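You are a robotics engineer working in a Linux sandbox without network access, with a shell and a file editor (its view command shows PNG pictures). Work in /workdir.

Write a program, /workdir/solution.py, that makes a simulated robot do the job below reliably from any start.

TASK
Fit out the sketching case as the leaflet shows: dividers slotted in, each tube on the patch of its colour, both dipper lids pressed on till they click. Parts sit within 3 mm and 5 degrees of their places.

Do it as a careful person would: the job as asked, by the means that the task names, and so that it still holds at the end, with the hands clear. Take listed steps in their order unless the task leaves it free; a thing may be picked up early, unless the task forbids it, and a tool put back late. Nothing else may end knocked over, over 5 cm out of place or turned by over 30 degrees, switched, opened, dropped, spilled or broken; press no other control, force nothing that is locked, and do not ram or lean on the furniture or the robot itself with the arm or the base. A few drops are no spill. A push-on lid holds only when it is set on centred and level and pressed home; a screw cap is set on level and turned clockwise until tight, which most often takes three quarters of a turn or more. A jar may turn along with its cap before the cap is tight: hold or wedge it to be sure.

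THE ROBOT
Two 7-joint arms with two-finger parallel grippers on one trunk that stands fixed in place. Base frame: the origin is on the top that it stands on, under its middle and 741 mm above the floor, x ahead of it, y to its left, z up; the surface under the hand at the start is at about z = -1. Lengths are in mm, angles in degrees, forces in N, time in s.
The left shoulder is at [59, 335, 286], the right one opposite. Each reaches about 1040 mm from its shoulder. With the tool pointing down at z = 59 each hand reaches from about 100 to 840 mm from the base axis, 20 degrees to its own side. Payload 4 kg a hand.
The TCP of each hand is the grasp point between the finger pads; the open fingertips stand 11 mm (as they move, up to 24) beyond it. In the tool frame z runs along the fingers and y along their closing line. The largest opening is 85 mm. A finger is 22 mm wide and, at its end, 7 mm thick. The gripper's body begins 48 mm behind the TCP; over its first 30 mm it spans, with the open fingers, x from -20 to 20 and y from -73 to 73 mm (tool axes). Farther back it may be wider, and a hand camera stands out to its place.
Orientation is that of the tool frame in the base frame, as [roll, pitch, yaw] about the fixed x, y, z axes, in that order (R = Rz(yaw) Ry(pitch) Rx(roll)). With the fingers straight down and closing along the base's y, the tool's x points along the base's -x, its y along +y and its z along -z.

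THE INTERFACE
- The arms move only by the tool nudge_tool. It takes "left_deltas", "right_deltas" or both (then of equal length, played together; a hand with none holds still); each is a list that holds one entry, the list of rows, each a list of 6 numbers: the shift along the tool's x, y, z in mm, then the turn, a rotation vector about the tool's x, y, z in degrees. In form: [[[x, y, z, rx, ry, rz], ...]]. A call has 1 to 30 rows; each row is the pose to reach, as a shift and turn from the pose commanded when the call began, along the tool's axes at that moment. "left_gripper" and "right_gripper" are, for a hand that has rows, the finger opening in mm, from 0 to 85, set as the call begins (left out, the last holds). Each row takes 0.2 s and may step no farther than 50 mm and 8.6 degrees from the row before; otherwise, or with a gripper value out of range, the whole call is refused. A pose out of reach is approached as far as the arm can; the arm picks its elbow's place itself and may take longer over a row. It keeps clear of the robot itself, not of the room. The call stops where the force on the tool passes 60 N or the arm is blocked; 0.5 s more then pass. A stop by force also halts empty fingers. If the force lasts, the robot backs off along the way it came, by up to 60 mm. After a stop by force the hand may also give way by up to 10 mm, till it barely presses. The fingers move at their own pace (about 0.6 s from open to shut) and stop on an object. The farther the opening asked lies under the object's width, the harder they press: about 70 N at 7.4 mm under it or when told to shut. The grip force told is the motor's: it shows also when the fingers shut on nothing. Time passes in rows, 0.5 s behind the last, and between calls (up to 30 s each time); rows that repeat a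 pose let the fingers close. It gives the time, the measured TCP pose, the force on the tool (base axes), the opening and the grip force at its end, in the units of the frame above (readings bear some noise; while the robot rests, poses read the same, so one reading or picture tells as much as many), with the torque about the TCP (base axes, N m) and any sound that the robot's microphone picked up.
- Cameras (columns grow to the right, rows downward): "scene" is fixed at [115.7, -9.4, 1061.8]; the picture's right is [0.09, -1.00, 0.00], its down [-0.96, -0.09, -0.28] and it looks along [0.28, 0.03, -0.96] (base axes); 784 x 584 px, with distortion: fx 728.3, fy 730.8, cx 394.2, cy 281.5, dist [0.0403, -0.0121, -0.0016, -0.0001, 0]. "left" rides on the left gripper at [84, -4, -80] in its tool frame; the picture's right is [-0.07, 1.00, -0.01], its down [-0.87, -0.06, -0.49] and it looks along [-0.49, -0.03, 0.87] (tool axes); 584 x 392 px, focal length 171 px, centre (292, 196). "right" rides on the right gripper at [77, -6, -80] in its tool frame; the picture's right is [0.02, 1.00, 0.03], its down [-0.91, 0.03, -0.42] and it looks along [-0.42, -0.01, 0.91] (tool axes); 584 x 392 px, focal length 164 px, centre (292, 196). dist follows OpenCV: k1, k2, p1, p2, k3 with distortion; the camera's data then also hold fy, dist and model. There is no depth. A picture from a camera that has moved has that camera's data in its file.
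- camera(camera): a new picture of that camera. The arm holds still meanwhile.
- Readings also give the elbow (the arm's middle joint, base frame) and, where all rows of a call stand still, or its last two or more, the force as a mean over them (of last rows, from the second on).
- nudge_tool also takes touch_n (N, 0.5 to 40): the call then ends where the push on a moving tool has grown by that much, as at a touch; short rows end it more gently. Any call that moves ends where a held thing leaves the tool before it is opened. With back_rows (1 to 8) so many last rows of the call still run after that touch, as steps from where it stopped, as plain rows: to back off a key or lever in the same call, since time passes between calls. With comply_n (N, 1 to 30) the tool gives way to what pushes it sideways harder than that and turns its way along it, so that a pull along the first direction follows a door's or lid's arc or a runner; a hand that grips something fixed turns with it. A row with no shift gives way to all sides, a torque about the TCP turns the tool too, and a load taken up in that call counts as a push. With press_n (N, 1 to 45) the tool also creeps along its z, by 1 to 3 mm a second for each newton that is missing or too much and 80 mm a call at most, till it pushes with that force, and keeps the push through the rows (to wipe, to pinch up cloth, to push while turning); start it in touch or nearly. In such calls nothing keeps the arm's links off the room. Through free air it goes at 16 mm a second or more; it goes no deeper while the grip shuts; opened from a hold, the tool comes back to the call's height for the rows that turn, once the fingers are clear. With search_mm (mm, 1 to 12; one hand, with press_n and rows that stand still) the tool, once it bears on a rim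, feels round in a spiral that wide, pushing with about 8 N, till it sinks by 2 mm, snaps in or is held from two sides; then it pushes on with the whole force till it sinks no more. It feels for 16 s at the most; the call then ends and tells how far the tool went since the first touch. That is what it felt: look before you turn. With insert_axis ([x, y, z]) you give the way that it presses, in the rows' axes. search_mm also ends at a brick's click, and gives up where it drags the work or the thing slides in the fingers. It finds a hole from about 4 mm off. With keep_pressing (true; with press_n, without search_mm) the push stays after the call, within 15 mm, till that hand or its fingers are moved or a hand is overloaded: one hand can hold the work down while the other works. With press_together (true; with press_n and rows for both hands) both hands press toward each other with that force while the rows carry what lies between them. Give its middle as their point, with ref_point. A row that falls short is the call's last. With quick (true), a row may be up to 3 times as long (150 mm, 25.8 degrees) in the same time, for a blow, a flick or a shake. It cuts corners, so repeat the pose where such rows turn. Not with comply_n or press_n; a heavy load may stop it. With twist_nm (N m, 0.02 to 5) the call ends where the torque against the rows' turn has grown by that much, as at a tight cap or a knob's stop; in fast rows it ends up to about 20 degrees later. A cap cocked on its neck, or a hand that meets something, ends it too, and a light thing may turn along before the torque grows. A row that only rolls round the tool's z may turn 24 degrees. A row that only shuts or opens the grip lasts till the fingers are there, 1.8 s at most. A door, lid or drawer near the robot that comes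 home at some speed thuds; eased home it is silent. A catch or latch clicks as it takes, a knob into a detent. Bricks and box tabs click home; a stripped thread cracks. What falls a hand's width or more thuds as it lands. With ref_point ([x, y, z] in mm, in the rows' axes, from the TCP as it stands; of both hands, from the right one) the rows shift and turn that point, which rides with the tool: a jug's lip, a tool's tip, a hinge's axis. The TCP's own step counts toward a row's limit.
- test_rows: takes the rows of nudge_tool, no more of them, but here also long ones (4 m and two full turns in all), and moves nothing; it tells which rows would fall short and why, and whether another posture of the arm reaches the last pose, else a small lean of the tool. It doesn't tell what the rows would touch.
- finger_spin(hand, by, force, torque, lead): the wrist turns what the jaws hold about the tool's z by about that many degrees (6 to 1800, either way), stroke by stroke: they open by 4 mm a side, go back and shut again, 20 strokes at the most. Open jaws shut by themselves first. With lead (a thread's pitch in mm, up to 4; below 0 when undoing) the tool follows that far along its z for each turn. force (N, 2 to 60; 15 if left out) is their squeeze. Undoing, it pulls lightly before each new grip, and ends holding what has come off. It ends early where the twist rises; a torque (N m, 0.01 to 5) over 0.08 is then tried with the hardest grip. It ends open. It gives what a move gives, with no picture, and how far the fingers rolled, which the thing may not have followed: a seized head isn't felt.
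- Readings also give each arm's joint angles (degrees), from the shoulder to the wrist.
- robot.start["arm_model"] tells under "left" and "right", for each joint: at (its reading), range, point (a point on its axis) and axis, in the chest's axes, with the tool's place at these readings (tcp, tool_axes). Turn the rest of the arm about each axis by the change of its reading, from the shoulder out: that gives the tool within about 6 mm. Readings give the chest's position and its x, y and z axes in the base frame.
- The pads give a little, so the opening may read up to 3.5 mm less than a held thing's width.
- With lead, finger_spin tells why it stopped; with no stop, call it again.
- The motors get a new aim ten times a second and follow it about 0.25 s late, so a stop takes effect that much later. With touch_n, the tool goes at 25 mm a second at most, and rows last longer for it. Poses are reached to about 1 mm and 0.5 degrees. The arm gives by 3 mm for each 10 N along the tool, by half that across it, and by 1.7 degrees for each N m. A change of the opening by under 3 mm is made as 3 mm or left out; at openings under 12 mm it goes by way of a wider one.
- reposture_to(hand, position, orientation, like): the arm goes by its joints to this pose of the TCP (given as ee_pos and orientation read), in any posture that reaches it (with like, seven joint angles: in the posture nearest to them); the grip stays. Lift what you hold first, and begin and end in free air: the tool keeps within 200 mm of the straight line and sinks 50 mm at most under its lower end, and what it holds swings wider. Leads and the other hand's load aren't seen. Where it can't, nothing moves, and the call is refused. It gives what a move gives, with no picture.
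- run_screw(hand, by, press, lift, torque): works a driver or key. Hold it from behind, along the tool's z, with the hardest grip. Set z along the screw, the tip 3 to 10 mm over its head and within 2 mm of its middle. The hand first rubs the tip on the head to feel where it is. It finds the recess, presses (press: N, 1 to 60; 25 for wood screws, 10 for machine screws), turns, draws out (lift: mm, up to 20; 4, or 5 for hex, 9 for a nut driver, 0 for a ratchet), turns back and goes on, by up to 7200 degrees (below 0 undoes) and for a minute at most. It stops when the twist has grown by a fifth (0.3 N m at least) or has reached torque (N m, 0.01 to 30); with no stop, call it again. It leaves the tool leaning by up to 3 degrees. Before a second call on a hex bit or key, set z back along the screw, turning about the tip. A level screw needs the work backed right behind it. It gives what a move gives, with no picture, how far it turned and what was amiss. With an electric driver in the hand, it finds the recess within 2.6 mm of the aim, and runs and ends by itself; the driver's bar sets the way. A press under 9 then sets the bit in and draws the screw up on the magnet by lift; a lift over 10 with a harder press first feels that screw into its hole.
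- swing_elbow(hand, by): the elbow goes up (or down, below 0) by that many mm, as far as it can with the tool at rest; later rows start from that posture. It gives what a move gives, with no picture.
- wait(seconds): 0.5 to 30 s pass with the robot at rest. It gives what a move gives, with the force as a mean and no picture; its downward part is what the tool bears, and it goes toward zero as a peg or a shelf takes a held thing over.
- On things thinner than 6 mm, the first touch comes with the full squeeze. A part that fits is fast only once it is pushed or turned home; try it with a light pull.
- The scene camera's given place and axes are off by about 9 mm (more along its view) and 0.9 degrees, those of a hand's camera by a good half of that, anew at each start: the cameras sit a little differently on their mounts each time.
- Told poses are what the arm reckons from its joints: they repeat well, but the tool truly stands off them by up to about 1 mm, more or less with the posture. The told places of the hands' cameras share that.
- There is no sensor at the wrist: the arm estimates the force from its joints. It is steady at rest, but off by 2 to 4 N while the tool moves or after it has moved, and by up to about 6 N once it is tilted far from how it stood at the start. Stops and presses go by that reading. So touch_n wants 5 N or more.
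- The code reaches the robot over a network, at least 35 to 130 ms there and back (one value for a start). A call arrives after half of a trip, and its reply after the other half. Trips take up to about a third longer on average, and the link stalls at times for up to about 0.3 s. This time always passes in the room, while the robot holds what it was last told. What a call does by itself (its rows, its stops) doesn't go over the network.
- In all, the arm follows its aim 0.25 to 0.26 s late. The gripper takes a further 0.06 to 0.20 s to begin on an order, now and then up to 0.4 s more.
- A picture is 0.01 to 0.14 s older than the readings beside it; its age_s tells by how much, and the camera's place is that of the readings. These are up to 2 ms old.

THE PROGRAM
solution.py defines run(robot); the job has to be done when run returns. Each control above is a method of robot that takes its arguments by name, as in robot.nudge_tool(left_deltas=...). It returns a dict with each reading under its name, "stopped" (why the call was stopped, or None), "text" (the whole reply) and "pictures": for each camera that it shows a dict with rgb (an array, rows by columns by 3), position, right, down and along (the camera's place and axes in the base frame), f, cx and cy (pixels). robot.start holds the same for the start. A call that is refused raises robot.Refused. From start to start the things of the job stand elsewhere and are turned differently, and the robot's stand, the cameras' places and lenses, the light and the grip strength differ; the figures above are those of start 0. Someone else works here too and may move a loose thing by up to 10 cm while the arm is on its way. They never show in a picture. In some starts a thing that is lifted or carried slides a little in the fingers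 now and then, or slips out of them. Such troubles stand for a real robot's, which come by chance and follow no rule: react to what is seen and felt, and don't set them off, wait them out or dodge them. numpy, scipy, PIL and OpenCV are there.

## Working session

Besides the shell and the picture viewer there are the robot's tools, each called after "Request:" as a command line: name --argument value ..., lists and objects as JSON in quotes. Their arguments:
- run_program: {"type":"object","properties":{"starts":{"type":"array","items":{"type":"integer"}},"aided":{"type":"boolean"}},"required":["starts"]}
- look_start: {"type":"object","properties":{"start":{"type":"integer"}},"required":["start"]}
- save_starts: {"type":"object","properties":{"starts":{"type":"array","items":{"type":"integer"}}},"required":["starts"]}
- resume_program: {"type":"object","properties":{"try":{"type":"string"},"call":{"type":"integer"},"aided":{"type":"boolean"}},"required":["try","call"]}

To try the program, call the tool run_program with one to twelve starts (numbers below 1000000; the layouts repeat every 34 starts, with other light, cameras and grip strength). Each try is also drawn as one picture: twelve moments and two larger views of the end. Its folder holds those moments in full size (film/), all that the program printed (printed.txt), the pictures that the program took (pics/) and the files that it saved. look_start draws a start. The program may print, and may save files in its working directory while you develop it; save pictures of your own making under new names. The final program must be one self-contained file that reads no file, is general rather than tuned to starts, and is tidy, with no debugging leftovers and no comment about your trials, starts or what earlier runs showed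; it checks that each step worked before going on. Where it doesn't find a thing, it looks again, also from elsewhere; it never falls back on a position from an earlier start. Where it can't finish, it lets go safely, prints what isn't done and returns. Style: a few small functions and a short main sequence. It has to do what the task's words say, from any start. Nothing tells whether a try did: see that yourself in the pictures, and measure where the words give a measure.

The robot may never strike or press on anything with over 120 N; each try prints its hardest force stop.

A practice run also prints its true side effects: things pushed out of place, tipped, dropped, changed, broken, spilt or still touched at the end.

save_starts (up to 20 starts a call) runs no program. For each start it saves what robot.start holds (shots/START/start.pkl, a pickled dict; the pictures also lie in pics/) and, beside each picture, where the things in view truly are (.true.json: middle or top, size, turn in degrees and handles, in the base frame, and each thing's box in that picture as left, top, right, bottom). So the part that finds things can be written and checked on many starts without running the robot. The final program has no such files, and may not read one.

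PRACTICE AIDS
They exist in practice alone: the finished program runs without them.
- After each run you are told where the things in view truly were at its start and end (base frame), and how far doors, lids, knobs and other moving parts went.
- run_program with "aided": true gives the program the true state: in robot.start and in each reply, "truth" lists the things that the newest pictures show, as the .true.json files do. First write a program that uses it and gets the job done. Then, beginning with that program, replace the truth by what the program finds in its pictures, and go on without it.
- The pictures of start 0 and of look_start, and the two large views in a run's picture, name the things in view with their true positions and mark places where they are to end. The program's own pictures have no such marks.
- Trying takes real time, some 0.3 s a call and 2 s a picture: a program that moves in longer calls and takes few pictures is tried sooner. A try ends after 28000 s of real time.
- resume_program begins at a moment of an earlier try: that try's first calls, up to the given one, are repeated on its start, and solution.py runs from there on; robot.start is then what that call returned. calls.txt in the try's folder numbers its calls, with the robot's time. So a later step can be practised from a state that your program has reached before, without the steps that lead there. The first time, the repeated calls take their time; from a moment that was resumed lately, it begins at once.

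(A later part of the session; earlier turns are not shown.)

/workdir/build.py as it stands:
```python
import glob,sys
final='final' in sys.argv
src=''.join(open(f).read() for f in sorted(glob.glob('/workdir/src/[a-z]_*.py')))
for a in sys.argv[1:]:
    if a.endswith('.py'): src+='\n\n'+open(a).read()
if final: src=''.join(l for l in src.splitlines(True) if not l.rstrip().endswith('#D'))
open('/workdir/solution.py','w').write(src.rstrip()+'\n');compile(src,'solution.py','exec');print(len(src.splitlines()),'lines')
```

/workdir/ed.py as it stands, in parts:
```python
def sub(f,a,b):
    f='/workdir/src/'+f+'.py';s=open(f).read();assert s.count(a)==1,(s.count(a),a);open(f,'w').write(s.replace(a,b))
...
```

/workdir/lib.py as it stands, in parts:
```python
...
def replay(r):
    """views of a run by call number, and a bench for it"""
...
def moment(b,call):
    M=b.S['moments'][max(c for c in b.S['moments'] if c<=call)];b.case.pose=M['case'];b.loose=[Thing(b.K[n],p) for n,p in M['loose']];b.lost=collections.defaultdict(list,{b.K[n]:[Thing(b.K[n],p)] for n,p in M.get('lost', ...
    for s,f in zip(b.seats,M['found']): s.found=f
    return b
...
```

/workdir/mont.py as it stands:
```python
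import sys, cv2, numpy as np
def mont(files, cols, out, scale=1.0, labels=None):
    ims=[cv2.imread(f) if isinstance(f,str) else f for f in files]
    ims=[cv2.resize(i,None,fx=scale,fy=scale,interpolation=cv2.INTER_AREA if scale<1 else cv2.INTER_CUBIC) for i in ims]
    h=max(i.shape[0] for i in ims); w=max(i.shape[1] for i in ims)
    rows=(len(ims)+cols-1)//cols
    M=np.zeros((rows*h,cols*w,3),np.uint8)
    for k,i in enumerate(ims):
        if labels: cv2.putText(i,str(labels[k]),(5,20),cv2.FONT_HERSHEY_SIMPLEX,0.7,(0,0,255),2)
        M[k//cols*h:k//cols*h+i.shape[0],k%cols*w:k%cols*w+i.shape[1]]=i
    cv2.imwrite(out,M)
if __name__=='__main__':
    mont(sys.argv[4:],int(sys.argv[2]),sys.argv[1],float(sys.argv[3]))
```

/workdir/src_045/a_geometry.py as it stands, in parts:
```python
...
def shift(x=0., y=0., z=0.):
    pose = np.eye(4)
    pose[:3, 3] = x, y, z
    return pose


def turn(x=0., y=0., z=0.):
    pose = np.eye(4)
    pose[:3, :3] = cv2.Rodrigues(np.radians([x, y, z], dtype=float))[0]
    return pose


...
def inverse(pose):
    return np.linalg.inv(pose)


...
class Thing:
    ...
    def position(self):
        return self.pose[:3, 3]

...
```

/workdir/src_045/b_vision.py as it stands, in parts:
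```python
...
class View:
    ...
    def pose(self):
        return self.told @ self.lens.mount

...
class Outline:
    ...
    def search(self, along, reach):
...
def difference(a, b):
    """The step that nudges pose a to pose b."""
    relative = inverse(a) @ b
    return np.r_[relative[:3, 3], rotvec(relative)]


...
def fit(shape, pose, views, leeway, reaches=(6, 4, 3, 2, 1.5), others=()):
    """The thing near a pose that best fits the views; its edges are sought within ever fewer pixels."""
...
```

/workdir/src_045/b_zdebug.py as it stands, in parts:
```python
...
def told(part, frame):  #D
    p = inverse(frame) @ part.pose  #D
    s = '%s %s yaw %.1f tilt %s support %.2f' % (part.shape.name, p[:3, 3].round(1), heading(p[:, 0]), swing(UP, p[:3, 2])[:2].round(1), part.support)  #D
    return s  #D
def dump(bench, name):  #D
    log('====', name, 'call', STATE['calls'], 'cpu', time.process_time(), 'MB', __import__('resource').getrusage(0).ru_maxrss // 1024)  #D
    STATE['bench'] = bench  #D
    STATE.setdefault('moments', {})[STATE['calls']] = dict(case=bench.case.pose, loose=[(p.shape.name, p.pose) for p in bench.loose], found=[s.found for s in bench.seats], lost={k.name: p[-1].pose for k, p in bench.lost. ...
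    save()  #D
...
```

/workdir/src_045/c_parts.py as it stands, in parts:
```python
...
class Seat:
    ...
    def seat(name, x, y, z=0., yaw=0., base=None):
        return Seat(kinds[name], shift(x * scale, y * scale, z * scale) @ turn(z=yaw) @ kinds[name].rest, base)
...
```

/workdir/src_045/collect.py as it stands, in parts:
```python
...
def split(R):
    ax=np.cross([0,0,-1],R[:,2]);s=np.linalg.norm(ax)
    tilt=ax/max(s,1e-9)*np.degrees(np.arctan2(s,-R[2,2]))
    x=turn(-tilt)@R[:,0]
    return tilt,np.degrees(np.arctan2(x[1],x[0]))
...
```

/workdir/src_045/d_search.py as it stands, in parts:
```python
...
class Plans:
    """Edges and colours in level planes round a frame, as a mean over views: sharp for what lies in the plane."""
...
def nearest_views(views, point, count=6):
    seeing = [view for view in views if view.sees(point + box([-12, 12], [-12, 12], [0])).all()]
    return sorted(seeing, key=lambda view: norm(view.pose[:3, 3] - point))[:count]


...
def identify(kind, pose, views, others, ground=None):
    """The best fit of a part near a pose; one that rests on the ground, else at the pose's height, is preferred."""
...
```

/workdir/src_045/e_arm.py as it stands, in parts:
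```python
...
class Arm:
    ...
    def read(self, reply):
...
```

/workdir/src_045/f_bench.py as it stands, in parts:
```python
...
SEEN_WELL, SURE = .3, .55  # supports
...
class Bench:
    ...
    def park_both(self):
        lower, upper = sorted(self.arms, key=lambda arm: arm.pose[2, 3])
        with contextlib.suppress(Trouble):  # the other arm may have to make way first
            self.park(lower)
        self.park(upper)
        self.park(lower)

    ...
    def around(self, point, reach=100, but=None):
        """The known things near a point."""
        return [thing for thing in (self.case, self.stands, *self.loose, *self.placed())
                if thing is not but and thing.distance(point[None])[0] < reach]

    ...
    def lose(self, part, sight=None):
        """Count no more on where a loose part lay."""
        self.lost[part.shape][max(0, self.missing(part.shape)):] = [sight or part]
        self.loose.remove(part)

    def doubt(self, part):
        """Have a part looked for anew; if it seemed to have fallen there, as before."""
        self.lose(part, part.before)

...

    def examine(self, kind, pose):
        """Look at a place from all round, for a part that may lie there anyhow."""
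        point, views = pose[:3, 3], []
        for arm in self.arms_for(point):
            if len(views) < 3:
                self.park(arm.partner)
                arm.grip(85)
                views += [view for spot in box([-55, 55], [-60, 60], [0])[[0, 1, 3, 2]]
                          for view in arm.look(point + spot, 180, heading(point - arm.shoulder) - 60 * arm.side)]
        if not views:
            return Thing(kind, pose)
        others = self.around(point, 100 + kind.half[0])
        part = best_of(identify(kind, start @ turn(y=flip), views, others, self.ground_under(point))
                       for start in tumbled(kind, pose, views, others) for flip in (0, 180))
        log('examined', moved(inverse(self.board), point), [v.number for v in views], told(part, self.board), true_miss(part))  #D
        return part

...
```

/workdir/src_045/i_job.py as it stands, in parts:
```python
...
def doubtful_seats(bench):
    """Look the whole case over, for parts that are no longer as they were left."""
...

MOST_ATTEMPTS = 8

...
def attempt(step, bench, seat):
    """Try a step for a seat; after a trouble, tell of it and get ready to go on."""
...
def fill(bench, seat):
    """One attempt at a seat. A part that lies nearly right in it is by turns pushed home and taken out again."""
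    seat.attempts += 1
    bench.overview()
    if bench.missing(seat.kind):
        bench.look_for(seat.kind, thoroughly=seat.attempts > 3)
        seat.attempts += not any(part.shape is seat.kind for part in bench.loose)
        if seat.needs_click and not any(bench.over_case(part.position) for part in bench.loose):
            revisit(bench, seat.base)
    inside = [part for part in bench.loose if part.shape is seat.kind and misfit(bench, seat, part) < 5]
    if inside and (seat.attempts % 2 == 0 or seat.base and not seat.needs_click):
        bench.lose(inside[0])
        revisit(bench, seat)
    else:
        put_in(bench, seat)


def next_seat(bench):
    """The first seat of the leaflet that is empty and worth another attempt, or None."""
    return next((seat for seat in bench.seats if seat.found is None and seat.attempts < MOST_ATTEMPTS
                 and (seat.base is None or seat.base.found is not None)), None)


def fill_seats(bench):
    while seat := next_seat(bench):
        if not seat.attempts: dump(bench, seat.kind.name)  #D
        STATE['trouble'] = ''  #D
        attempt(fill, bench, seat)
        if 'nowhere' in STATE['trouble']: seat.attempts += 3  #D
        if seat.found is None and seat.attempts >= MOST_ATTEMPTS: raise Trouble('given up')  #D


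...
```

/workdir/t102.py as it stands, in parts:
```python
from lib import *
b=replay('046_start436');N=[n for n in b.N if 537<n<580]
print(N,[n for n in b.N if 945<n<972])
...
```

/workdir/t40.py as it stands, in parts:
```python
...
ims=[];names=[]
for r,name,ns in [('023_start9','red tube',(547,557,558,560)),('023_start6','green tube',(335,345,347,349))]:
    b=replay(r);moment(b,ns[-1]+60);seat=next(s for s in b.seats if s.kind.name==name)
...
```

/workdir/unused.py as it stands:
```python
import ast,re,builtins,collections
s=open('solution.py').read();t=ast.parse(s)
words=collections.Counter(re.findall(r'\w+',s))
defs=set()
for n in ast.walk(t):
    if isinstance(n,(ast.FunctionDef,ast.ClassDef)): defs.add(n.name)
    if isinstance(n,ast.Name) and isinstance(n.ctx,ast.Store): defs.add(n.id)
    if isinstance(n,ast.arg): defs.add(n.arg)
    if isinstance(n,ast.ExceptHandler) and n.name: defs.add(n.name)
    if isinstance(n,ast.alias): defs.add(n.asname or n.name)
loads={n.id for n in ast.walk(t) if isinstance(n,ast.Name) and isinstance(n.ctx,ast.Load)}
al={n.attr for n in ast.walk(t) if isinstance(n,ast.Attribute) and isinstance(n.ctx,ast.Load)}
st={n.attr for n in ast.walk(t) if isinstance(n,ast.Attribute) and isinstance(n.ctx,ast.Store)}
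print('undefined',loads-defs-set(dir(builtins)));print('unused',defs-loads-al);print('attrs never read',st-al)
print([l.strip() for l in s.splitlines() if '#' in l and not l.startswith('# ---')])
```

View /workdir/v/a.png

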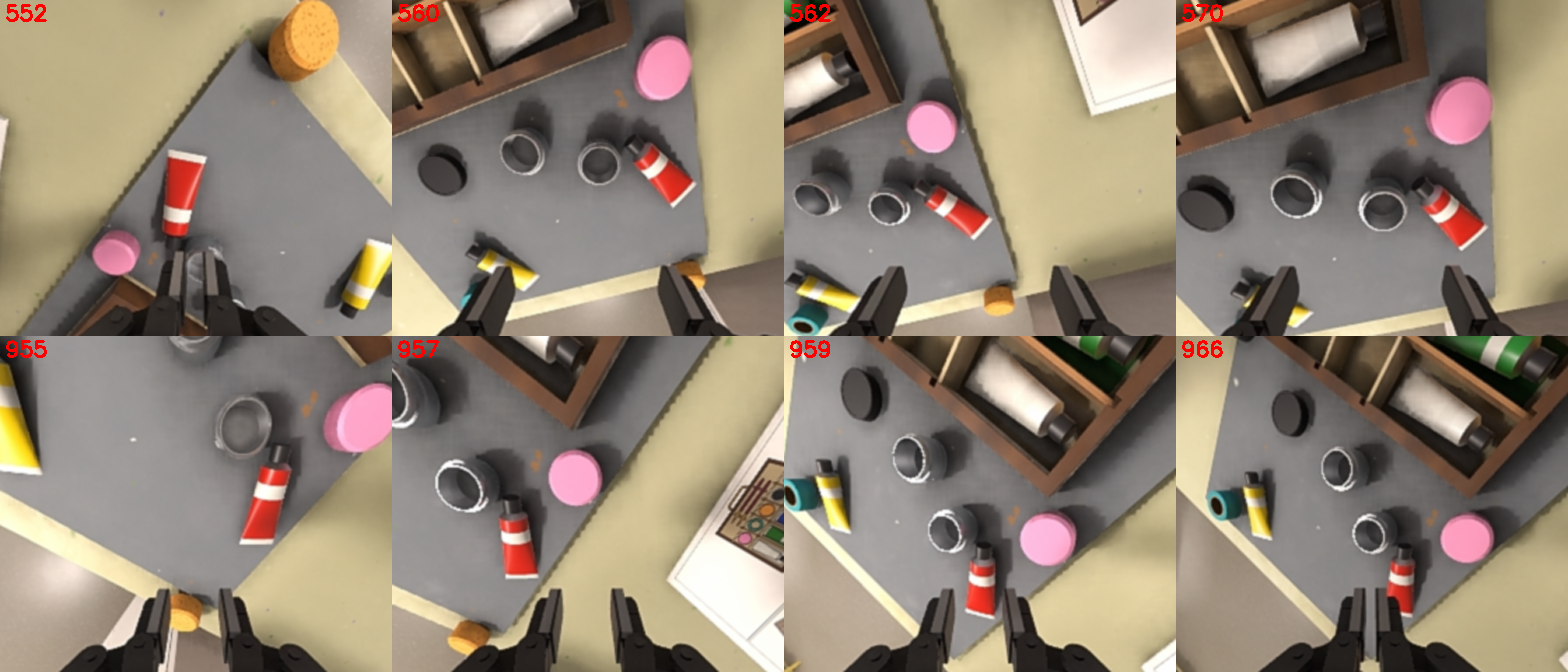

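```bash
cd /workdir && cat > t103.py <<'EOF'
from lib import *
b=moment(replay('046_start436'),0);K=b.K['red tube'];b.loose=[p for p in b.loose if p.shape is not K]
V=[b.V[n] for n in (558,560,562,564)];pose=shift(596,-246,15)@turn(z=27+90)@K.rest;pose[2,3]=15
for p in b.around(pose[:3,3],140):
    if p in b.loose:
        t=time.time();o=b.around(p.position,100,p);q=fit(p.shape,p.pose,V,p.shape.fixable*[3,3,1,2,2,3],(4,3,2,1.5),o);s=identify(p.shape,p.pose,V,o,b.ground);print(told(p,b.board)[:32],'stay %.2f'%q.support,difference(p.pose,q.pose)[:2],'ident %.2f'%s.support,difference(p.pose,s.pose)[:3],round(time.time()-t,1))
for o in (b.around(pose[:3,3],140),[b.case]): print(told(identify(K,pose,V,o,b.ground),b.board))
D=b.K['dipper'];print(told(identify(D,b.board@shift(80,-228,10),V,[],b.ground),b.board))
EOF
python3 t103.py; cat src/c_parts.py | sed -n 60,175p
```

```text
yellow tube [ -85.1 -308.1    2. stay 0.62 [-0.2   0.11] ident 0.61 [-0.09 -0.01  0.22] 1.5
soap [ 136.8 -164.5    6. ] yaw  stay 0.85 [-0.07  0.17] ident 0.85 [-0.06  0.1   0.2 ] 0.5
sponge [ 130.8 -397.2    0.7] ya stay 0.72 [ 0.04 -0.11] ident 0.72 [ 0.06 -0.4  -0.48] 0.4
dipper [   5.4 -187.7    9.6] ya stay 0.71 [ 0.   -0.12] ident 0.71 [ 0.05 -0.13 -0.06] 1.3
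dipper [  87.2 -228.7    9.5] ya stay 0.09 [-1.4   1.02] ident 0.12 [11.36 -2.48  3.99] 1.3
red tube [ 122.5 -246.6    2.4] yaw 120.4 tilt [3.  9.2] support 0.00
red tube [ 122.3 -246.6    2.6] yaw 120.3 tilt [6.1 6.9] support 0.75
dipper [  67.8 -218.6    9.6] yaw 0.0 tilt [0.  0.1] support 0.71

PATCHES = [(paint, box(TUBE_ROW + np.array([-46.33, 46.33]), [y - 18.98, y + 18.98], [-.04, 0]))
           for paint, y in zip(PAINTS, COLUMNS)]
GROUND = [(None, box([-195.5, 168.5], [-385, 385], [TABLE, BOARD])), ('birch', box([-900, 900], [-450, 450], [-60, TABLE]))]
SOLIDS = {
    'long divider': divider('birch', 133, SHORT_SLOTS, 1, .85),
    'short divider': divider('beech', 86.43, SHORT_NOTCHES, -1, 1.75),
    'brush': [('maroon', lying((-80.6, 3.4), (-71.1, 4.55), (15.9, 4.5), (34.5, 4.1))),
              ('brass', lying((34.6, 4.2), (61.5, 3.25))), ('beech', lying((61.5, 3.25), (70.9, 3.25), (82.1, .3)))],
    **{paint + ' tube': tube(paint) for paint in PAINTS},
    'soap': [('pink', lathe((-12.25, 18.6), (-9.75, 21.08), (9.75, 21.08), (12.25, 18.6)))],
    'tape': [('teal', lathe((-11.15, 20.95), (11.15, 20.95))), ('walnut', lathe((11.2, 12.7), (11.24, 12.7)))],
    'sponge': [('orange', lathe((-13.3, 18.15), (-10.3, 21.15), (10.3, 21.15), (13.3, 18.15)))],
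    'lid': [('black', lathe((-5.9, 21.2), (5.88, 20.95))), ('steel', lathe((5.86, 21), (5.9, 21)))],
    'dipper': [('steel', lathe((-15.6, 20), (8.9, 20.2), (10.4, 17.6))), ('steel', lathe((10.4, 17.6), (15.6, 17.6))),
               ('steel', lathe((15.65, 16.1), (15.69, 16.1)))]}
GRIPS = {  # squeeze below the width, height of the fingertips, places along the part (best first), rolls
    'long divider': (9, -7, (0, -52, 52), (0, 5, 10, 15)), 'short divider': (9, -7, (6, 25, -4), (0, 4, 8, 11, 14, 16, 18, 21)),
    'brush': (4, -4.5, (0, 15, -15, 30), (0,)), 'tube': (5, -7, (44.4,), (6,)),
    'dipper': (3.5, 3.4, (0,), (0,)), 'lid': (3.5, -3.4, (0,), (0,)), 'soap': (3.5, 4.7, (0,), (0,)),
    'tape': (3.5, 6, (0,), (0,)), 'sponge': (4.5, 2, (0,), (0,))}
PRESSES = {  # where the fingertips bear on a part, if not shut on its middle: along it, height, lean, opening
    'long divider': (0, 11.2, 0, 0), 'short divider': (6, 11.2, 0, 0), 'tube': (16, 9.5, -5, 13),
    'tape': (0, 11.2, 0, 16), 'dipper': (0, 15.7, 0, 22)}


class Hold(Thing):
    """A part between the pads, with its pose in the tool's frame."""

    def __init__(self, kind, pose, width):
        super().__init__(kind, pose)
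        self.width = width


class Grasp:
    """A way to take a part: the tool's pose on it, and the hold that this gives.

    The fingers may come at a plate askew; it then turns flat to the pads.
    """

    def __init__(self, kind, tips, cost, askew=0, shallow=False):
        points = moved(inverse(tips), kind.points)
        between = points[(abs(points[:, 0]) < 11) & (points[:, 2] < 0)]
        width, depth = np.ptp(between[:, 1]), -between[:, 2].min()
        self.shallow = shallow or depth < 4.5
        tool = tips @ shift(z=-fingertip(width))
        self.tool, self.hold = about(tips[:3, 3], [askew, 0, 0]) @ tool, Hold(kind, inverse(tool), width)
        self.cost, self.spare = cost + 6 * self.shallow, abs(askew) * min(depth, 18) / 54


def usual_grasps(kind, scale, slope, height, places, rolls):
    """Ways to take a part from above as it rests."""
    sides = ((180, 0), (0, 6 * (kind.family == 'tube')))[:2 - kind.round]
    pitches = (0,) if kind.family == 'tube' else range(-45, 46, 15)
    for (rank, along), (azimuth, blind), pitch, roll in itertools.product(
            enumerate(places), sides, pitches, {*rolls, *np.negative(rolls)}):
        askew = roll * (kind.family == 'divider')
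        tips = shift(along * scale, 0, height * scale) @ inverse(slope) @ turn(x=roll - askew) @ pointing_down(azimuth, pitch)
        yield Grasp(kind, tips, 2 * rank + abs(pitch) / 3 + abs(roll) / 3 + blind, askew)


def plate_grasps(kind, scale):
    """Ways to take a fallen divider by its faces or by its edges; if it leans, the fingers need not lean as far."""
    ways = [(roll, 0, depth, -depth / 2) for roll in (0, 90) for depth in (1.6, 6)]  # roll, askew, depth, cost
    ways += [(0, askew, -3, 6 + abs(askew / 12) ** 3) for askew in range(-48, 49, 12)]
    ways += [(90 + lean, 0, 1.8 + .173 * abs(lean), abs(lean) / 6) for lean in (-30, -15, 15, 30)]
    places = [(28, 10)] + [(along, along / 10) for along in np.arange(38, kind.half[0] / scale - 8, 18)]
    for (roll, askew, depth, cost), (along, extra), end, side, pitch, azimuth in itertools.product(
            ways, places, (1, -1), (0, 180), range(-30, 31, 15), (180, 0)):
        if not pitch or not (askew or roll % 90):
            tips = shift(end * along * scale) @ turn(x=side + roll) @ pointing_down(azimuth, pitch) @ shift(z=depth * scale)
            yield Grasp(kind, tips, 16 + cost + extra + abs(pitch) / 6, askew, shallow=roll % 90 > 0)


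def odd_grasps(kind, scale):
    """Ways to take a part that lies awkwardly, from (place along it, roll, pitch, depth beyond its middle)."""
    leans = range(-30, 31, 15)
    if kind.round:
        ways = [(0, 0, pitch, 3.4) for pitch in range(60, 301, 15)]
        ways += [(0, roll, 0, -9) for roll in (90, 270, 180)[:2 + (kind.name == 'dipper')]]
    elif kind.family == 'tube':
        ways = [*itertools.product((-10, 16), range(0, 180, 15), leans, (4,)),
                *itertools.product((45.2,), range(0, 180, 15), (-30, -18, -7, 4, 14), (3.5,))]
    else:
        ways = itertools.product((-55, -35, 0, 45), (0,), leans, (3,))
    for (along, roll, pitch, depth), azimuth in itertools.product(ways, (180, 0)[:2 - kind.round]):
        tips = shift(along * scale) @ turn(x=roll) @ pointing_down(azimuth, pitch) @ shift(z=depth * scale)
        yield Grasp(kind, tips, 16 + abs(along) / 10 + abs(pitch) / 6 * (not kind.round) - depth / 2)


class Kind(Shape):
    """One sort of part at the kit's scale: how it rests, which turns leave it the same, how it can be held."""

    def __init__(self, name, scale):
        super().__init__(SOLIDS[name], scale)
        self.name, self.family, self.half = name, name.split()[-1], self.corners.max(0)
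        self.round = self.family not in ('divider', 'tube', 'brush')
        slope = turn(y=-7.5 if self.family == 'tube' else 0)
        self.rest, self.heel = self.resting(slope), 6 * (self.family == 'tube')  # a tube heels over to either side
        spins = range(0, 360, 15 if self.round else 180 if name == 'long divider' else 360)
        rolls = range(0, 360, 15 if name == 'brush' else 360 if self.family in ('divider', 'dipper', 'lid') else 180)
        self.symmetries = [turn(z=spin) @ turn(x=roll) for spin in spins for roll in rolls]
        self.notches = scale * {'long divider': box(SHORT_SLOTS, [0], [6]),
                                'short divider': box(SHORT_NOTCHES, [0], [-4])}.get(name, np.zeros((0, 3)))
        self.fixable = np.array([1, 1, 1, name != 'brush', 1, not self.round]) + 1e-3
        self.squeeze, *grips = GRIPS.get(name) or GRIPS[self.family]
        self.usual_grasps = list(usual_grasps(self, scale, slope, *grips))
        self.grasps = self.usual_grasps + list((plate_grasps if self.family == 'divider' else odd_grasps)(self, scale))
        along, height, lean, self.straddle = PRESSES.get(name) or PRESSES.get(self.family, (0, self.half[2] / scale, 0, 0))
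        self.pressing = shift(along * scale, 0, height * scale) @ pointing_down(0, lean) @ shift(z=-fingertip(self.straddle))

    def resting(self, attitude):
        return shift(z=-moved(attitude, self.corners)[:, 2].min()) @ attitude


class Seat:
```

```bash
cd /workdir && cat judge.py; sed -n '/^def leaflet/,$p' src/c_parts.py; cat mkresume.py mkover.py | cut -c1-220 | head -30; grep -n -E "^(51[0-9]|52[0-9]|53[0-9]) " runs/046_start436/calls.txt | cut -d: -f2 | tr '\n' ';'
```

```text
"""python3 judge.py < lines 'START x y z t;...' (16 things in reply order): errors in the case frame fitted to dividers+brushes"""
import sys,numpy as np
from scipy.optimize import least_squares
C=52.56
for line in sys.stdin:
    if not line.strip(): continue
    name,rest=line.split(None,1);T=[list(map(float,t.split())) for t in rest.split(';')]
    P=np.array([t[:2] for t in T])
    nom=np.array([[.93,0],[-52.73,0]]+[[25.6,C*k] for k in(-1.5,-.5,.5,1.5)]+[[55.64,C*k] for k in(2,1,0,-1,-2)]+[[-25.9,2*C],[-71.43,0],[-25.9,C],[-93.5,0],[-25.9,0]])
    groups=[[0,1],[2,3,4,5],[11,13],[12,14]]
    def loc(p):
        c,s=np.cos(p[2]),np.sin(p[2]);return (P-p[:2])@np.array([[c,-s],[s,c]])
    def err(p):
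        L=loc(p);N=nom*p[3];E=L-N
        for g in groups:
            for i in g: E[i]=min((L[i]-N[j] for j in g),key=np.linalg.norm)
        return E
    W=np.zeros((16,2));W[:6]=1;W[[12,14],0]=1
    yaw=np.radians(np.median([t[3] for t in T[2:6]]));p0=[*(P[6:11].mean(0)-55.6*np.array([np.cos(yaw),np.sin(yaw)])),yaw,1]
    p=least_squares(lambda p:(err(p)*W).ravel(),p0,loss='cauchy').x;E=err(p);d=np.linalg.norm(E,axis=1)
    ang=[(T[i][3]-np.degrees(p[2])+90+90)%180-90 for i in (6,7,8,9,10,12,14)]
    print(name,'scale %.3f'%p[3],'div %.1f'%d[:6].max(),'tubes',' '.join('(%.1f,%.1f,%.0f)'%(*E[i],a) for i,a in zip(range(6,11),ang)),'dip %.1f %.1f'%(d[11],d[13]),'brush %.1f %.1f'%(d[12],d[14]),'sponge %.1f'%d[15],'MAX %.1f'%d.max())
def leaflet(scale):
    """The seats in the order of the leaflet's steps."""
    kinds = {name: Kind(name, scale) for name in SOLIDS}

    def seat(name, x, y, z=0., yaw=0., base=None):
        return Seat(kinds[name], shift(x * scale, y * scale, z * scale) @ turn(z=yaw) @ kinds[name].rest, base)
    dippers = [seat('dipper', CELL_ROW, y) for y in COLUMNS[:2]]
    return ([seat('long divider', x, 0, yaw=90) for x in LONG_SLOTS]
            + [seat('short divider', 25.6, y, .3) for y in SHORT_SLOTS]
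            + [seat(paint + ' tube', TUBE_ROW - .6, y) for paint, y in zip(PAINTS, COLUMNS)][::-1]
            + dippers + [seat('lid', CELL_ROW, y, 24.6, base=dipper) for y, dipper in zip(COLUMNS, dippers)]
            + [seat(name, CELL_ROW, y) for name, y in zip(('soap', 'tape', 'sponge'), COLUMNS[::-1])]
            + [seat('brush', x, 0, 14.7, -90) for x in BRUSH_RESTS])


"""python3 mkresume.py RUN [CALL] -> exp/state.py with restore(robot)"""
import sys,pickle,base64,glob
r=sys.argv[1];n=int(r.split('start')[1].split('_')[0])
S=pickle.load(open(f'runs/{r}/state.pkl','rb'));S.pop('seen');M=S.pop('moments',{})
if len(sys.argv)>2: k=max(c for c in M if c<=int(sys.argv[2]));S.update(M[k]);print('state of call',k)
if 'model' not in S:
    st=pickle.load(open(f'shots/{n}/start.pkl','rb'));S['model']=st['arm_model'];S['chest']=st['chest position']
open('exp/state.py','w').write('''
def restore(robot):
    import base64
    S=pickle.loads(base64.b64decode(%r))
    robot.start['arm_model']=S['model'];robot.start['chest position']=S['chest']
    b=Bench.__new__(Bench);b.arms=l,r=Arm(robot,'left'),Arm(robot,'right');l.partner,r.partner=r,l
    b.scale=sc=S['scale'];b.set_board(S['board']);b.case=Thing(Shape(empty_case(),sc),S['case']);b.ground=Thing(Shape(GROUND,sc),b.board);b.seats=leaflet(sc)
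    b.K=K={x.kind.name:x.kind for x in b.seats};b.loose=[Thing(K[n],p) for n,p in S.get('loose',())]
    for x,f in zip(b.seats,S.get('found',())): x.found=f
    b.rack_arm,b.open_arm=(l,r) if b.board[0,0]>0 else (r,l);b.lost=collections.defaultdict(list,{K[n]:[Thing(K[n],p)] for n,p in S.get('lost',{}).items()});b.failed_grasps=[];b.overviews=[]
    for a in b.arms: a.lens.mount,a.lens.balance=S['lens'][a.name]
    STATE['calls']=0
    return b
'''%base64.b64encode(pickle.dumps(S)).decode())
"""python3 mkover.py RUN n1 n2 -> exp/over.py: resumes the job with that overview known"""
import sys,pickle,glob,json,base64
d='runs/'+sys.argv[1];S=pickle.load(open(d+'/state.pkl','rb'));out=[]
for n in map(int,sys.argv[2:]):
    i,e=next((i,e) for i,e in enumerate(S['seen']) if e['n']==n);f=sorted(glob.glob(d+'/pics/*.png'),key=lambda f:int(f.split('/')[-1].split('_')[0]))[3+i][:-4]
    out.append((json.load(open(f+'.json')),open(f+'.png','rb').read(),e['w'],e['tool']))
open('exp/over.py','w').write('''
def run(robot):
    import base64
510 931.9 s camera;511 933.4 s reposture_to;512 933.5 s camera;513 935.3 s reposture_to;514 935.4 s camera;515 936.8 s reposture_to;516 936.9 s camera;517 961.9 s nudge_tool;518 963.8 s reposture_to;519 963.8 s camera;520 965.3 s reposture_to;521 965.4 s camera;522 967.3 s reposture_to;523 967.4 s camera;524 968.9 s reposture_to;525 969.0 s camera;526 996.7 s nudge_tool;527 998.5 s reposture_to;528 998.5 s camera;529 1000.1 s reposture_to;530 1000.2 s camera;531 1002.1 s reposture_to;532 1002.2 s camera;533 1003.7 s reposture_to;534 1003.8 s camera;535 1030.2 s nudge_tool;536 1032.5 s reposture_to;537 1032.6 s camera;538 1035.6 s reposture_to;539 1035.6 s camera;
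```

```bash
cd /workdir && sed -e 's/^C=52.56/C=52.56;ALL=[]/' -e 's/^    print(name.*/    L=loc(p);ALL.append(np.r_[E[6:11],E[sorted([11,13],key=lambda i:-L[i,1])],E[sorted([12,14],key=lambda i:-L[i,0])],E[15:]])/' judge.py > t104.py && cat >> t104.py <<'EOF'
A=np.array(ALL);np.set_printoptions(precision=2,suppress=True)
for n,m,s in zip('yellow red blue green white dip_outer dip_inner brush1 brush2 sponge'.split(),A.mean(0),A.std(0)): print(n,m,s)
EOF
cat res038.txt res044.txt res046.txt | python3 t104.py; grep -E "^(47[0-9]|48[0-9]|49[0-9]|50[0-9]) " runs/046_start436/calls.txt | awk '{printf "%s %s %s;",$1,$2,substr($4,1,3)}'; tail -12 mkover.py | cut -c1-260
```

```text
yellow [-0.07 -0.1 ] [0.79 0.98]
red [-0.02 -0.11] [0.75 0.95]
blue [-0.05  0.1 ] [0.7  1.04]
green [ 0.14 -0.17] [0.67 0.79]
white [-0.07 -0.13] [0.82 0.87]
dip_outer [0.  0.1] [0.58 0.88]
dip_inner [0.2  0.64] [0.73 0.82]
brush1 [-0.61 -0.14] [0.34 0.75]
brush2 [ 0.3  -0.15] [0.22 0.74]
sponge [-0.17  0.05] [0.81 0.72]
470 863.9 cam;471 866.7 rep;472 866.7 cam;473 868.3 rep;474 868.3 cam;475 871.0 nud;476 872.5 rep;477 874.6 nud;478 876.4 nud;479 877.6 nud;480 878.8 nud;481 879.8 nud;482 880.9 nud;483 882.3 nud;484 882.4 cam;485 883.8 rep;486 883.9 cam;487 885.4 rep;488 885.5 cam;489 890.0 rep;490 890.1 cam;491 890.2 cam;492 891.6 nud;493 896.0 rep;494 896.1 cam;495 897.9 rep;496 898.0 cam;497 899.4 rep;498 899.4 cam;499 901.4 nud;500 903.5 nud;501 905.2 nud;502 906.6 nud;503 908.4 nud;504 908.5 cam;505 913.7 rep;506 913.8 cam;507 913.8 cam;508 928.3 nud;509 931.8 rep;    out.append((json.load(open(f+'.json')),open(f+'.png','rb').read(),e['w'],e['tool']))
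open('exp/over.py','w').write('''
def run(robot):
    import base64
    b=restore(robot);views=[]
    for arm,(p,png,w,tool) in zip(b.arms,pickle.loads(base64.b64decode(%r))):
        p['rgb']=cv2.imdecode(np.frombuffer(png,np.uint8),1)[:,:,::-1];views.append(View(p,arm.lens,Thing(gripper(round(w)),tool)))
    b.overviews=[views];dump(b,'resumed');fill_seats(b);dump(b,'review')
    for seat in doubtful_seats(b): attempt(revisit,b,seat)
    b.park_both();print([s.kind.name for s in b.seats if s.found is None])
run=guarded(run)
'''%base64.b64encode(pickle.dumps(out)).decode())
```

```bash
cd /workdir && python3 - <<'EOF'
from ed import *
sub('f_bench', '''    def examine(self, kind, pose):''', '''    def recheck(self, things, views):
        """See whether the small loose parts among these still lie where they did; seek those that don't nearby."""
        for part in things:
            seeing = nearest_views(views, part.position)
            if part in self.loose and part.shape.half[0] < 60 and len(seeing) > 2:
                others, leeway = self.around(part.position, but=part), part.shape.fixable * [3, 3, 1, 2, 2, 3]
                log('recheck', part.shape.name, fit(part.shape, part.pose, seeing, leeway, others=others).support)  #D
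                if fit(part.shape, part.pose, seeing, leeway, others=others).support < .2:
                    self.doubt(part)
                    self.search(part.shape, Plans(views, shift(*part.position[:2], self.board[2, 3]), (120, 120)), SURE)

    def examine(self, kind, pose):''')
sub('f_bench', '''        others = self.around(point, 100 + kind.half[0])
''', '''        self.recheck([thing for thing in self.around(point, 30 + kind.half[0]) if thing.shape is not kind], views)
        others = self.around(point, 100 + kind.half[0])
''')
sub('i_job', 'MOST_ATTEMPTS = 8', 'MOST_ATTEMPTS = 11  # at one seat, where a search in vain counts as three')
sub('i_job', 'seat.attempts += not any(part.shape is seat.kind for part in bench.loose)', 'seat.attempts += 2 * all(part.shape is not seat.kind for part in bench.loose)')
sub('i_job', '''def next_seat(bench):
    """The first seat of the leaflet that is empty and worth another attempt, or None."""
    return next((seat for seat in bench.seats if seat.found is None and seat.attempts < MOST_ATTEMPTS
''', '''def next_seat(bench, most_attempts):
    """The first seat of the leaflet that is empty and worth another attempt, or None."""
    return next((seat for seat in bench.seats if seat.found is None and seat.attempts < most_attempts
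''')
sub('i_job', '''def fill_seats(bench):
    while seat := next_seat(bench):''', '''def fill_seats(bench, most_attempts=MOST_ATTEMPTS):
    while seat := next_seat(bench, most_attempts):''')
sub('i_job', '''        fill_seats(bench)
        bench.park_both()''', '''        fill_seats(bench, MOST_ATTEMPTS + 4)
        bench.park_both()''')
EOF
python3 mkresume.py 046_start436 0 && python3 mkover.py 046_start436 537 538 && python3 - <<'EOF'
s=open('/workdir/exp/over.py').read()
s=s.replace("dump(b,'resumed');fill_seats(b);dump(b,'review')","b.lose(next(p for p in b.loose if p.shape.name=='red tube'));dump(b,'resumed');[setattr(s,'attempts',99) for s in b.seats[13:]];fill_seats(b)").replace("    for seat in doubtful_seats(b): attempt(revisit,b,seat)\n","")
open('/workdir/exp/over.py','w').write(s)
EOF
python3 build.py exp/state.py exp/over.py; grep -n "class Thing" -A12 src/a_geometry.py
```

```text
state of call 0
2068 lines
134:class Thing:
135-    """A shape at a pose, with how well pictures bore out its outline, alone and together with its colour."""
136-
137-    def __init__(self, shape, pose):
138-        self.shape, self.pose, self.outlined, self.support = shape, pose, 0., 0.
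139-        self.fallen, self.set_aside, self.last_seen, self.before = False, False, 0, None
140-
141-    @property
142-    def position(self):
143-        return self.pose[:3, 3]
144-
145-    def distance(self, points):
146-        return self.shape.distances(moved(inverse(self.pose), points)).min(1)
```

Request:
resume_program --try "046_start436" --call 504 --aided true

```text
start 436: the program ran to its end; ended at 1208 s after 160 calls; force stops 0; side effects: none; picture: runs/048_start436/film.png
truly, at the start (base frame, mm): long divider middle [537.0, 175.0, 25.0], turned 175.0 degrees; long divider middle [540.0, 210.0, 25.0], turned 175.0 degrees; short divider middle [544.0, 249.0, 25.0], turned -5.0 degrees; short divider middle [547.0, 288.0, 25.0], turned 175.0 degrees; short divider middle [550.0, 326.0, 25.0], turned 175.0 degrees; short divider middle [553.0, 365.0, 25.0], turned -5.0 degrees; yellow gouache tube middle [385.0, -290.0, 18.0], turned 22.0 degrees; red gouache tube middle [663.0, -305.0, 9.0], turned 37.0 degrees; blue gouache tube middle [263.0, -241.0, 13.0], turned 124.0 degrees; green gouache tube middle [458.0, -328.0, 18.0], turned -161.0 degrees; white gouache tube middle [551.0, -307.0, 18.0], turned -14.0 degrees; water dipper middle [485.0, -179.0, 22.0], turned 140.0 degrees; travel brush middle [401.0, 307.0, 20.0], turned 85.0 degrees; water dipper middle [563.0, -226.0, 22.0], turned -95.0 degrees; travel brush middle [352.0, 311.0, 20.0], turned -95.0 degrees; round sponge middle [592.0, -398.0, 13.0]
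truly, at the end (base frame, mm): long divider middle [496.0, 8.0, 23.0], turned 85.0 degrees; long divider middle [443.0, 12.0, 23.0], turned 85.0 degrees; short divider middle [514.0, -70.0, 23.0], turned -5.0 degrees; short divider middle [518.0, -20.0, 23.0], turned -5.0 degrees; short divider middle [522.0, 32.0, 23.0], turned -5.0 degrees; short divider middle [526.0, 83.0, 23.0], turned -5.0 degrees; yellow gouache tube middle [557.0, 106.0, 24.0], turned -94.0 degrees; red gouache tube middle [553.0, 55.0, 24.0], turned -92.0 degrees; blue gouache tube middle [548.0, 5.0, 24.0], turned -95.0 degrees; green gouache tube middle [545.0, -48.0, 24.0], turned -95.0 degrees; white gouache tube middle [541.0, -97.0, 24.0], turned -95.0 degrees; water dipper middle [479.0, 113.0, 27.0], turned -176.0 degrees; travel brush middle [401.0, 307.0, 20.0], turned 85.0 degrees; water dipper middle [474.0, 61.0, 27.0], turned -71.0 degrees; travel brush middle [352.0, 311.0, 20.0], turned -95.0 degrees; round sponge middle [592.0, -398.0, 13.0]
['lid', 'lid', 'soap', 'tape', 'sponge', 'brush', 'brush']
```

```bash
cd /workdir && grep -E "^(====|recheck|found|  not|examined|plan|TROUBLE|down|CRASH)" runs/048_start436/log.txt | cut -c1-150; python3 - <<'EOF'
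from lib import *
b=replay('046_start433')
S=b.S['seen'];out=[]
for e in S:
    p=inverse(b.board)@e['tool']
    if 140<e['n']<680: out.append('|%d'%e['n'] if p[2,3]>300 and e['hand']=='left' else '' if p[2,3]>300 else '%s%d,%d'%(e['hand'][0],round(p[0,3]/10),round(p[1,3]/10)))
print(' '.join(out))
EOF
```

```text
==== resumed call 0 cpu 2.33 MB 108
==== red tube call 0 cpu 2.33 MB 108
recheck dipper 0.08
found dipper [ 67.8 -218.6 9.6] yaw 4.8 tilt [0.2 0.3] support 0.67
examined [ 119.5 -262.5 33. ] [6, 8, 10, 12] red tube [ 122.4 -246.7 2.6] yaw 120.4 tilt [5.3 7.9] support 0.74 true [-1. 1. 4.] tilt 7
plan right 23.93 41.95 tilt 7.55
down red tube [ -2.35 0.65 12.68 0.19 -16.81 1.59] short -0.48
==== yellow tube call 40 cpu 67.05 MB 206
plan right 7.33 30.46 tilt 1.1
down yellow tube [ -0.72 0.74 10.05 0.02 -12.03 1.25] short 0.86
==== dipper call 101 cpu 78.42 MB 206
plan right 4.2 55.54 tilt 0.16
down dipper [-0.36 0.26 4.47 0.08 -0.14 0.36] short 0.64
==== dipper call 130 cpu 84.28 MB 206
plan right 4.09 55.54 tilt 0.38
down dipper [-0.14 0.3 3.83 0.05 -0.11 0.04] short 0.46
l-5,0 l-5,0 l-5,0 l1,4 l-12,4 |155  l-1,31 l-1,18 l2,25 l2,25 l3,-8 l3,-8 l3,-8 l7,-14 l7,-1 |187  l-1,22 l2,29 l2,29 l2,29 r5,17 r-6,21 l3,-3 l3,-3 l3,-3 l3,-3 l7,-9 l7,4 |233  l-1,26 l4,33 l3,33 l3,3 l3,3 l3,3 l-1,9 l-1,-4 |260  l-1,30 l2,35 l2,33 |276  l-14,30 l-2,32 r-11,26 l-2,30 l10,32 l13,18 l13,30 r12,9 l-8,30 l4,32 l-1,29 l2,34 l1,33 l1,33 r5,21 r-6,25 l1,33  r-6,25 l1,33  r-6,25 |360  l-7,26 l-8,31 l3,30 l4,26 l0,28 l11,27 l1,26 l-1,31 l10,30 l12,26 l8,28 l-7,28 l4,27 l-3,24 l-1,29 l1,29 |418  l-7,26 l-8,31 l3,31 l4,26 l0,26 l-1,31 l10,31 l11,26 l0,28 l11,28 l8,26 l18,31 l17,24 l-6,29 l5,28 l1,35 l-2,24 l5,28 l5,29 l5,29 r-7,23 l5,27 |494  l0,30 l11,29 l-13,29 l-2,28 r-11,20 l-6,31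 l5,30 l-2,24 l-5,31 l-5,31 l-5,31 r4,19 r0,19 l-5,31 l-5,31 |549  l-26,13 l-17,26 l-17,13 r-18,11 r-31,11 r-25,19 r-25,19 l-12,7 l-12,0 l-10,1 l-11,-3 l5,8 l5,8 l5,8 l7,1 l6,14 |604  r-1,-30 r-14,-27 r-8,-28 r-8,-24 r9,-10 r9,-11 r9,-11 r10,-17 r10,-4 |636  r3,-37 r-10,-37 r-3,-37 r-3,-28 r9,-5 r9,-5 r9,-5 r10,-12 r10,1 |665  r-15,-34 r-27,-31 r-24,-38
```

```bash
cd /workdir && python3 build.py final && python3 unused.py | head -3; awk 'length>130' solution.py; python3 -c "import ast;ast.parse(open('solution.py').read())"; diff solution_046.py solution.py; cat > t105.py <<'EOF'
from lib import *
b=replay('046_start433');N=b.N
print([n for n in N if 260<n<362],[n for n in N if 520<n<552])
before=lambda k,i:[n for n in N if n<k and b.V[n].hand=='left'][i]
ns=[before(276,-1),before(360,-4),before(360,-3),before(360,-1),before(418,-2),before(494,-2),before(549,-4),before(549,-1)]
ims=[(b.V[n].rgb[20:280,130:450,::-1]).astype(np.uint8).copy() for n in ns]
mont(ims,4,'v/a.png',1.2,[str(n) for n in ns]);print('ok')
EOF
python3 t105.py
```

```text
1948 lines
undefined set()
unused {'_', 'run'}
attrs never read set()
1160a1161,1170
>     def recheck(self, things, views):
>         """See whether the small loose parts among these still lie where they did; seek those that don't nearby."""
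>         for part in things:
>             seeing = nearest_views(views, part.position)
>             if part in self.loose and part.shape.half[0] < 60 and len(seeing) > 2:
>                 others, leeway = self.around(part.position, but=part), part.shape.fixable * [3, 3, 1, 2, 2, 3]
>                 if fit(part.shape, part.pose, seeing, leeway, others=others).support < .2:
>                     self.doubt(part)
>                     self.search(part.shape, Plans(views, shift(*part.position[:2], self.board[2, 3]), (120, 120)), SURE)
> 
1171a1182
>         self.recheck([thing for thing in self.around(point, 30 + kind.half[0]) if thing.shape is not kind], views)
1854c1865
< MOST_ATTEMPTS = 8
---
> MOST_ATTEMPTS = 11  # at one seat, where a search in vain counts as three
1902c1913
<         seat.attempts += not any(part.shape is seat.kind for part in bench.loose)
---
>         seat.attempts += 2 * all(part.shape is not seat.kind for part in bench.loose)
1913c1924
< def next_seat(bench):
---
> def next_seat(bench, most_attempts):
1915c1926
<     return next((seat for seat in bench.seats if seat.found is None and seat.attempts < MOST_ATTEMPTS
---
>     return next((seat for seat in bench.seats if seat.found is None and seat.attempts < most_attempts
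1919,1920c1930,1931
< def fill_seats(bench):
<     while seat := next_seat(bench):
---
> def fill_seats(bench, most_attempts=MOST_ATTEMPTS):
>     while seat := next_seat(bench, most_attempts):
1931c1942
<         fill_seats(bench)
---
>         fill_seats(bench, MOST_ATTEMPTS + 4)
[261, 265, 267, 273, 276, 277, 281, 283, 288, 294, 296, 302, 304, 308, 313, 315, 320, 322, 330, 332, 334, 337, 338, 343, 346, 347, 352, 355, 360, 361] [523, 525, 532, 534, 536, 538, 541, 543, 549, 550]
ok
```

View /workdir/v/a.png

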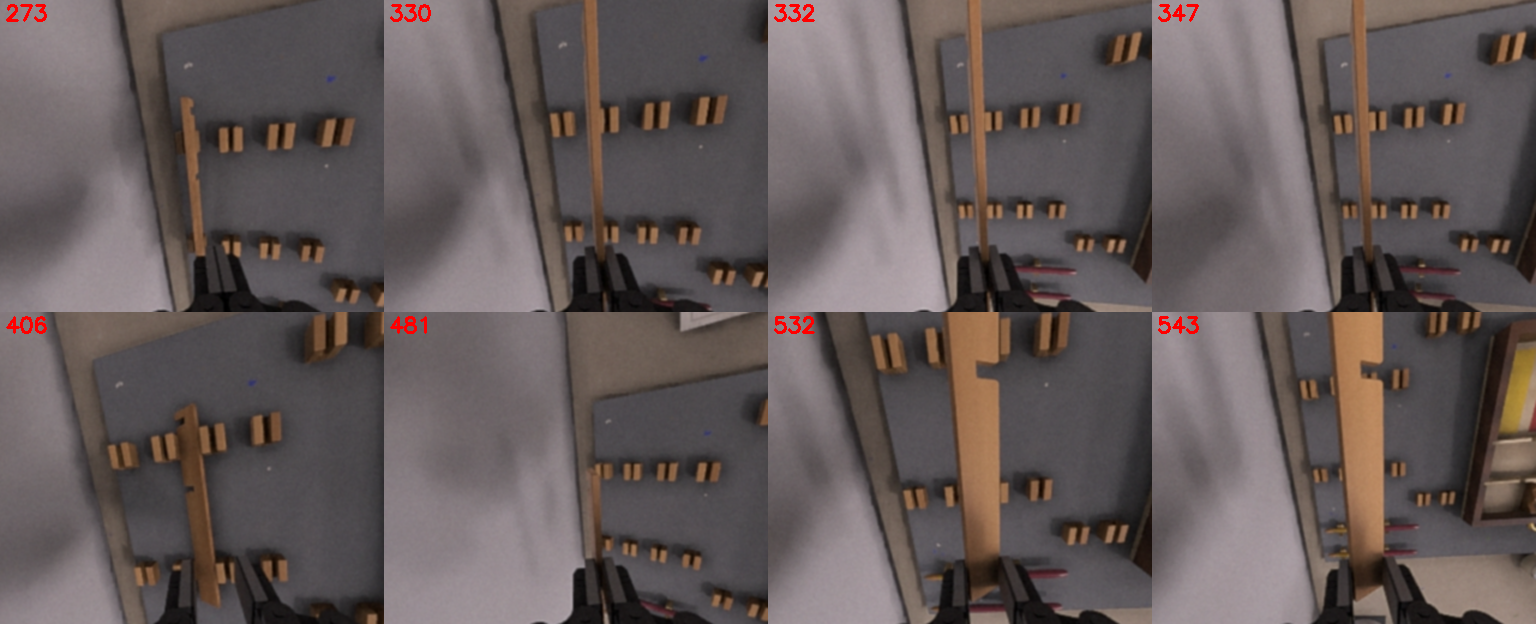

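```bash
cd /workdir; grep -c "#D" solution.py; grep -n -E "open\(|pickle|truth|STATE|log\(" solution.py | head; head -30 solution.py; tail -22 solution.py
```

```text
0
"""Fit out the sketching case.

Every part is found by fitting its shape to the edges in the hand cameras' pictures. It is
looked at again before it is gripped, in the fingers, and once it has been set down.
Lengths are in mm, angles in degrees; a pose is a 4 x 4 matrix.
"""
import collections
import contextlib
import functools
import itertools

import cv2
import numpy as np
from scipy.spatial import ConvexHull
from scipy.spatial.transform import Rotation

UP = np.array([0., 0., 1.])


class Trouble(Exception):
    """A step did not work out; the message tells what was seen or felt."""


# ---------------------------------------------------------------- geometry

def shift(x=0., y=0., z=0.):
    pose = np.eye(4)
    pose[:3, 3] = x, y, z
    return pose

                 and (seat.base is None or seat.base.found is not None)), None)


def fill_seats(bench, most_attempts=MOST_ATTEMPTS):
    while seat := next_seat(bench, most_attempts):
        attempt(fill, bench, seat)


def run(robot):
    bench = Bench(robot)
    try:
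        bench.take_stock()
        fill_seats(bench)
        for seat in doubtful_seats(bench):
            attempt(revisit, bench, seat)
        fill_seats(bench, MOST_ATTEMPTS + 4)
        bench.park_both()
    except Trouble as trouble:
        print(f'Cannot go on: {trouble}')
        recover(bench)
    undone = [seat.kind.name for seat in bench.seats or leaflet(1) if seat.found is None]
    print('Not done: ' + ', '.join(undone) if undone else 'The case is fitted out.')
```

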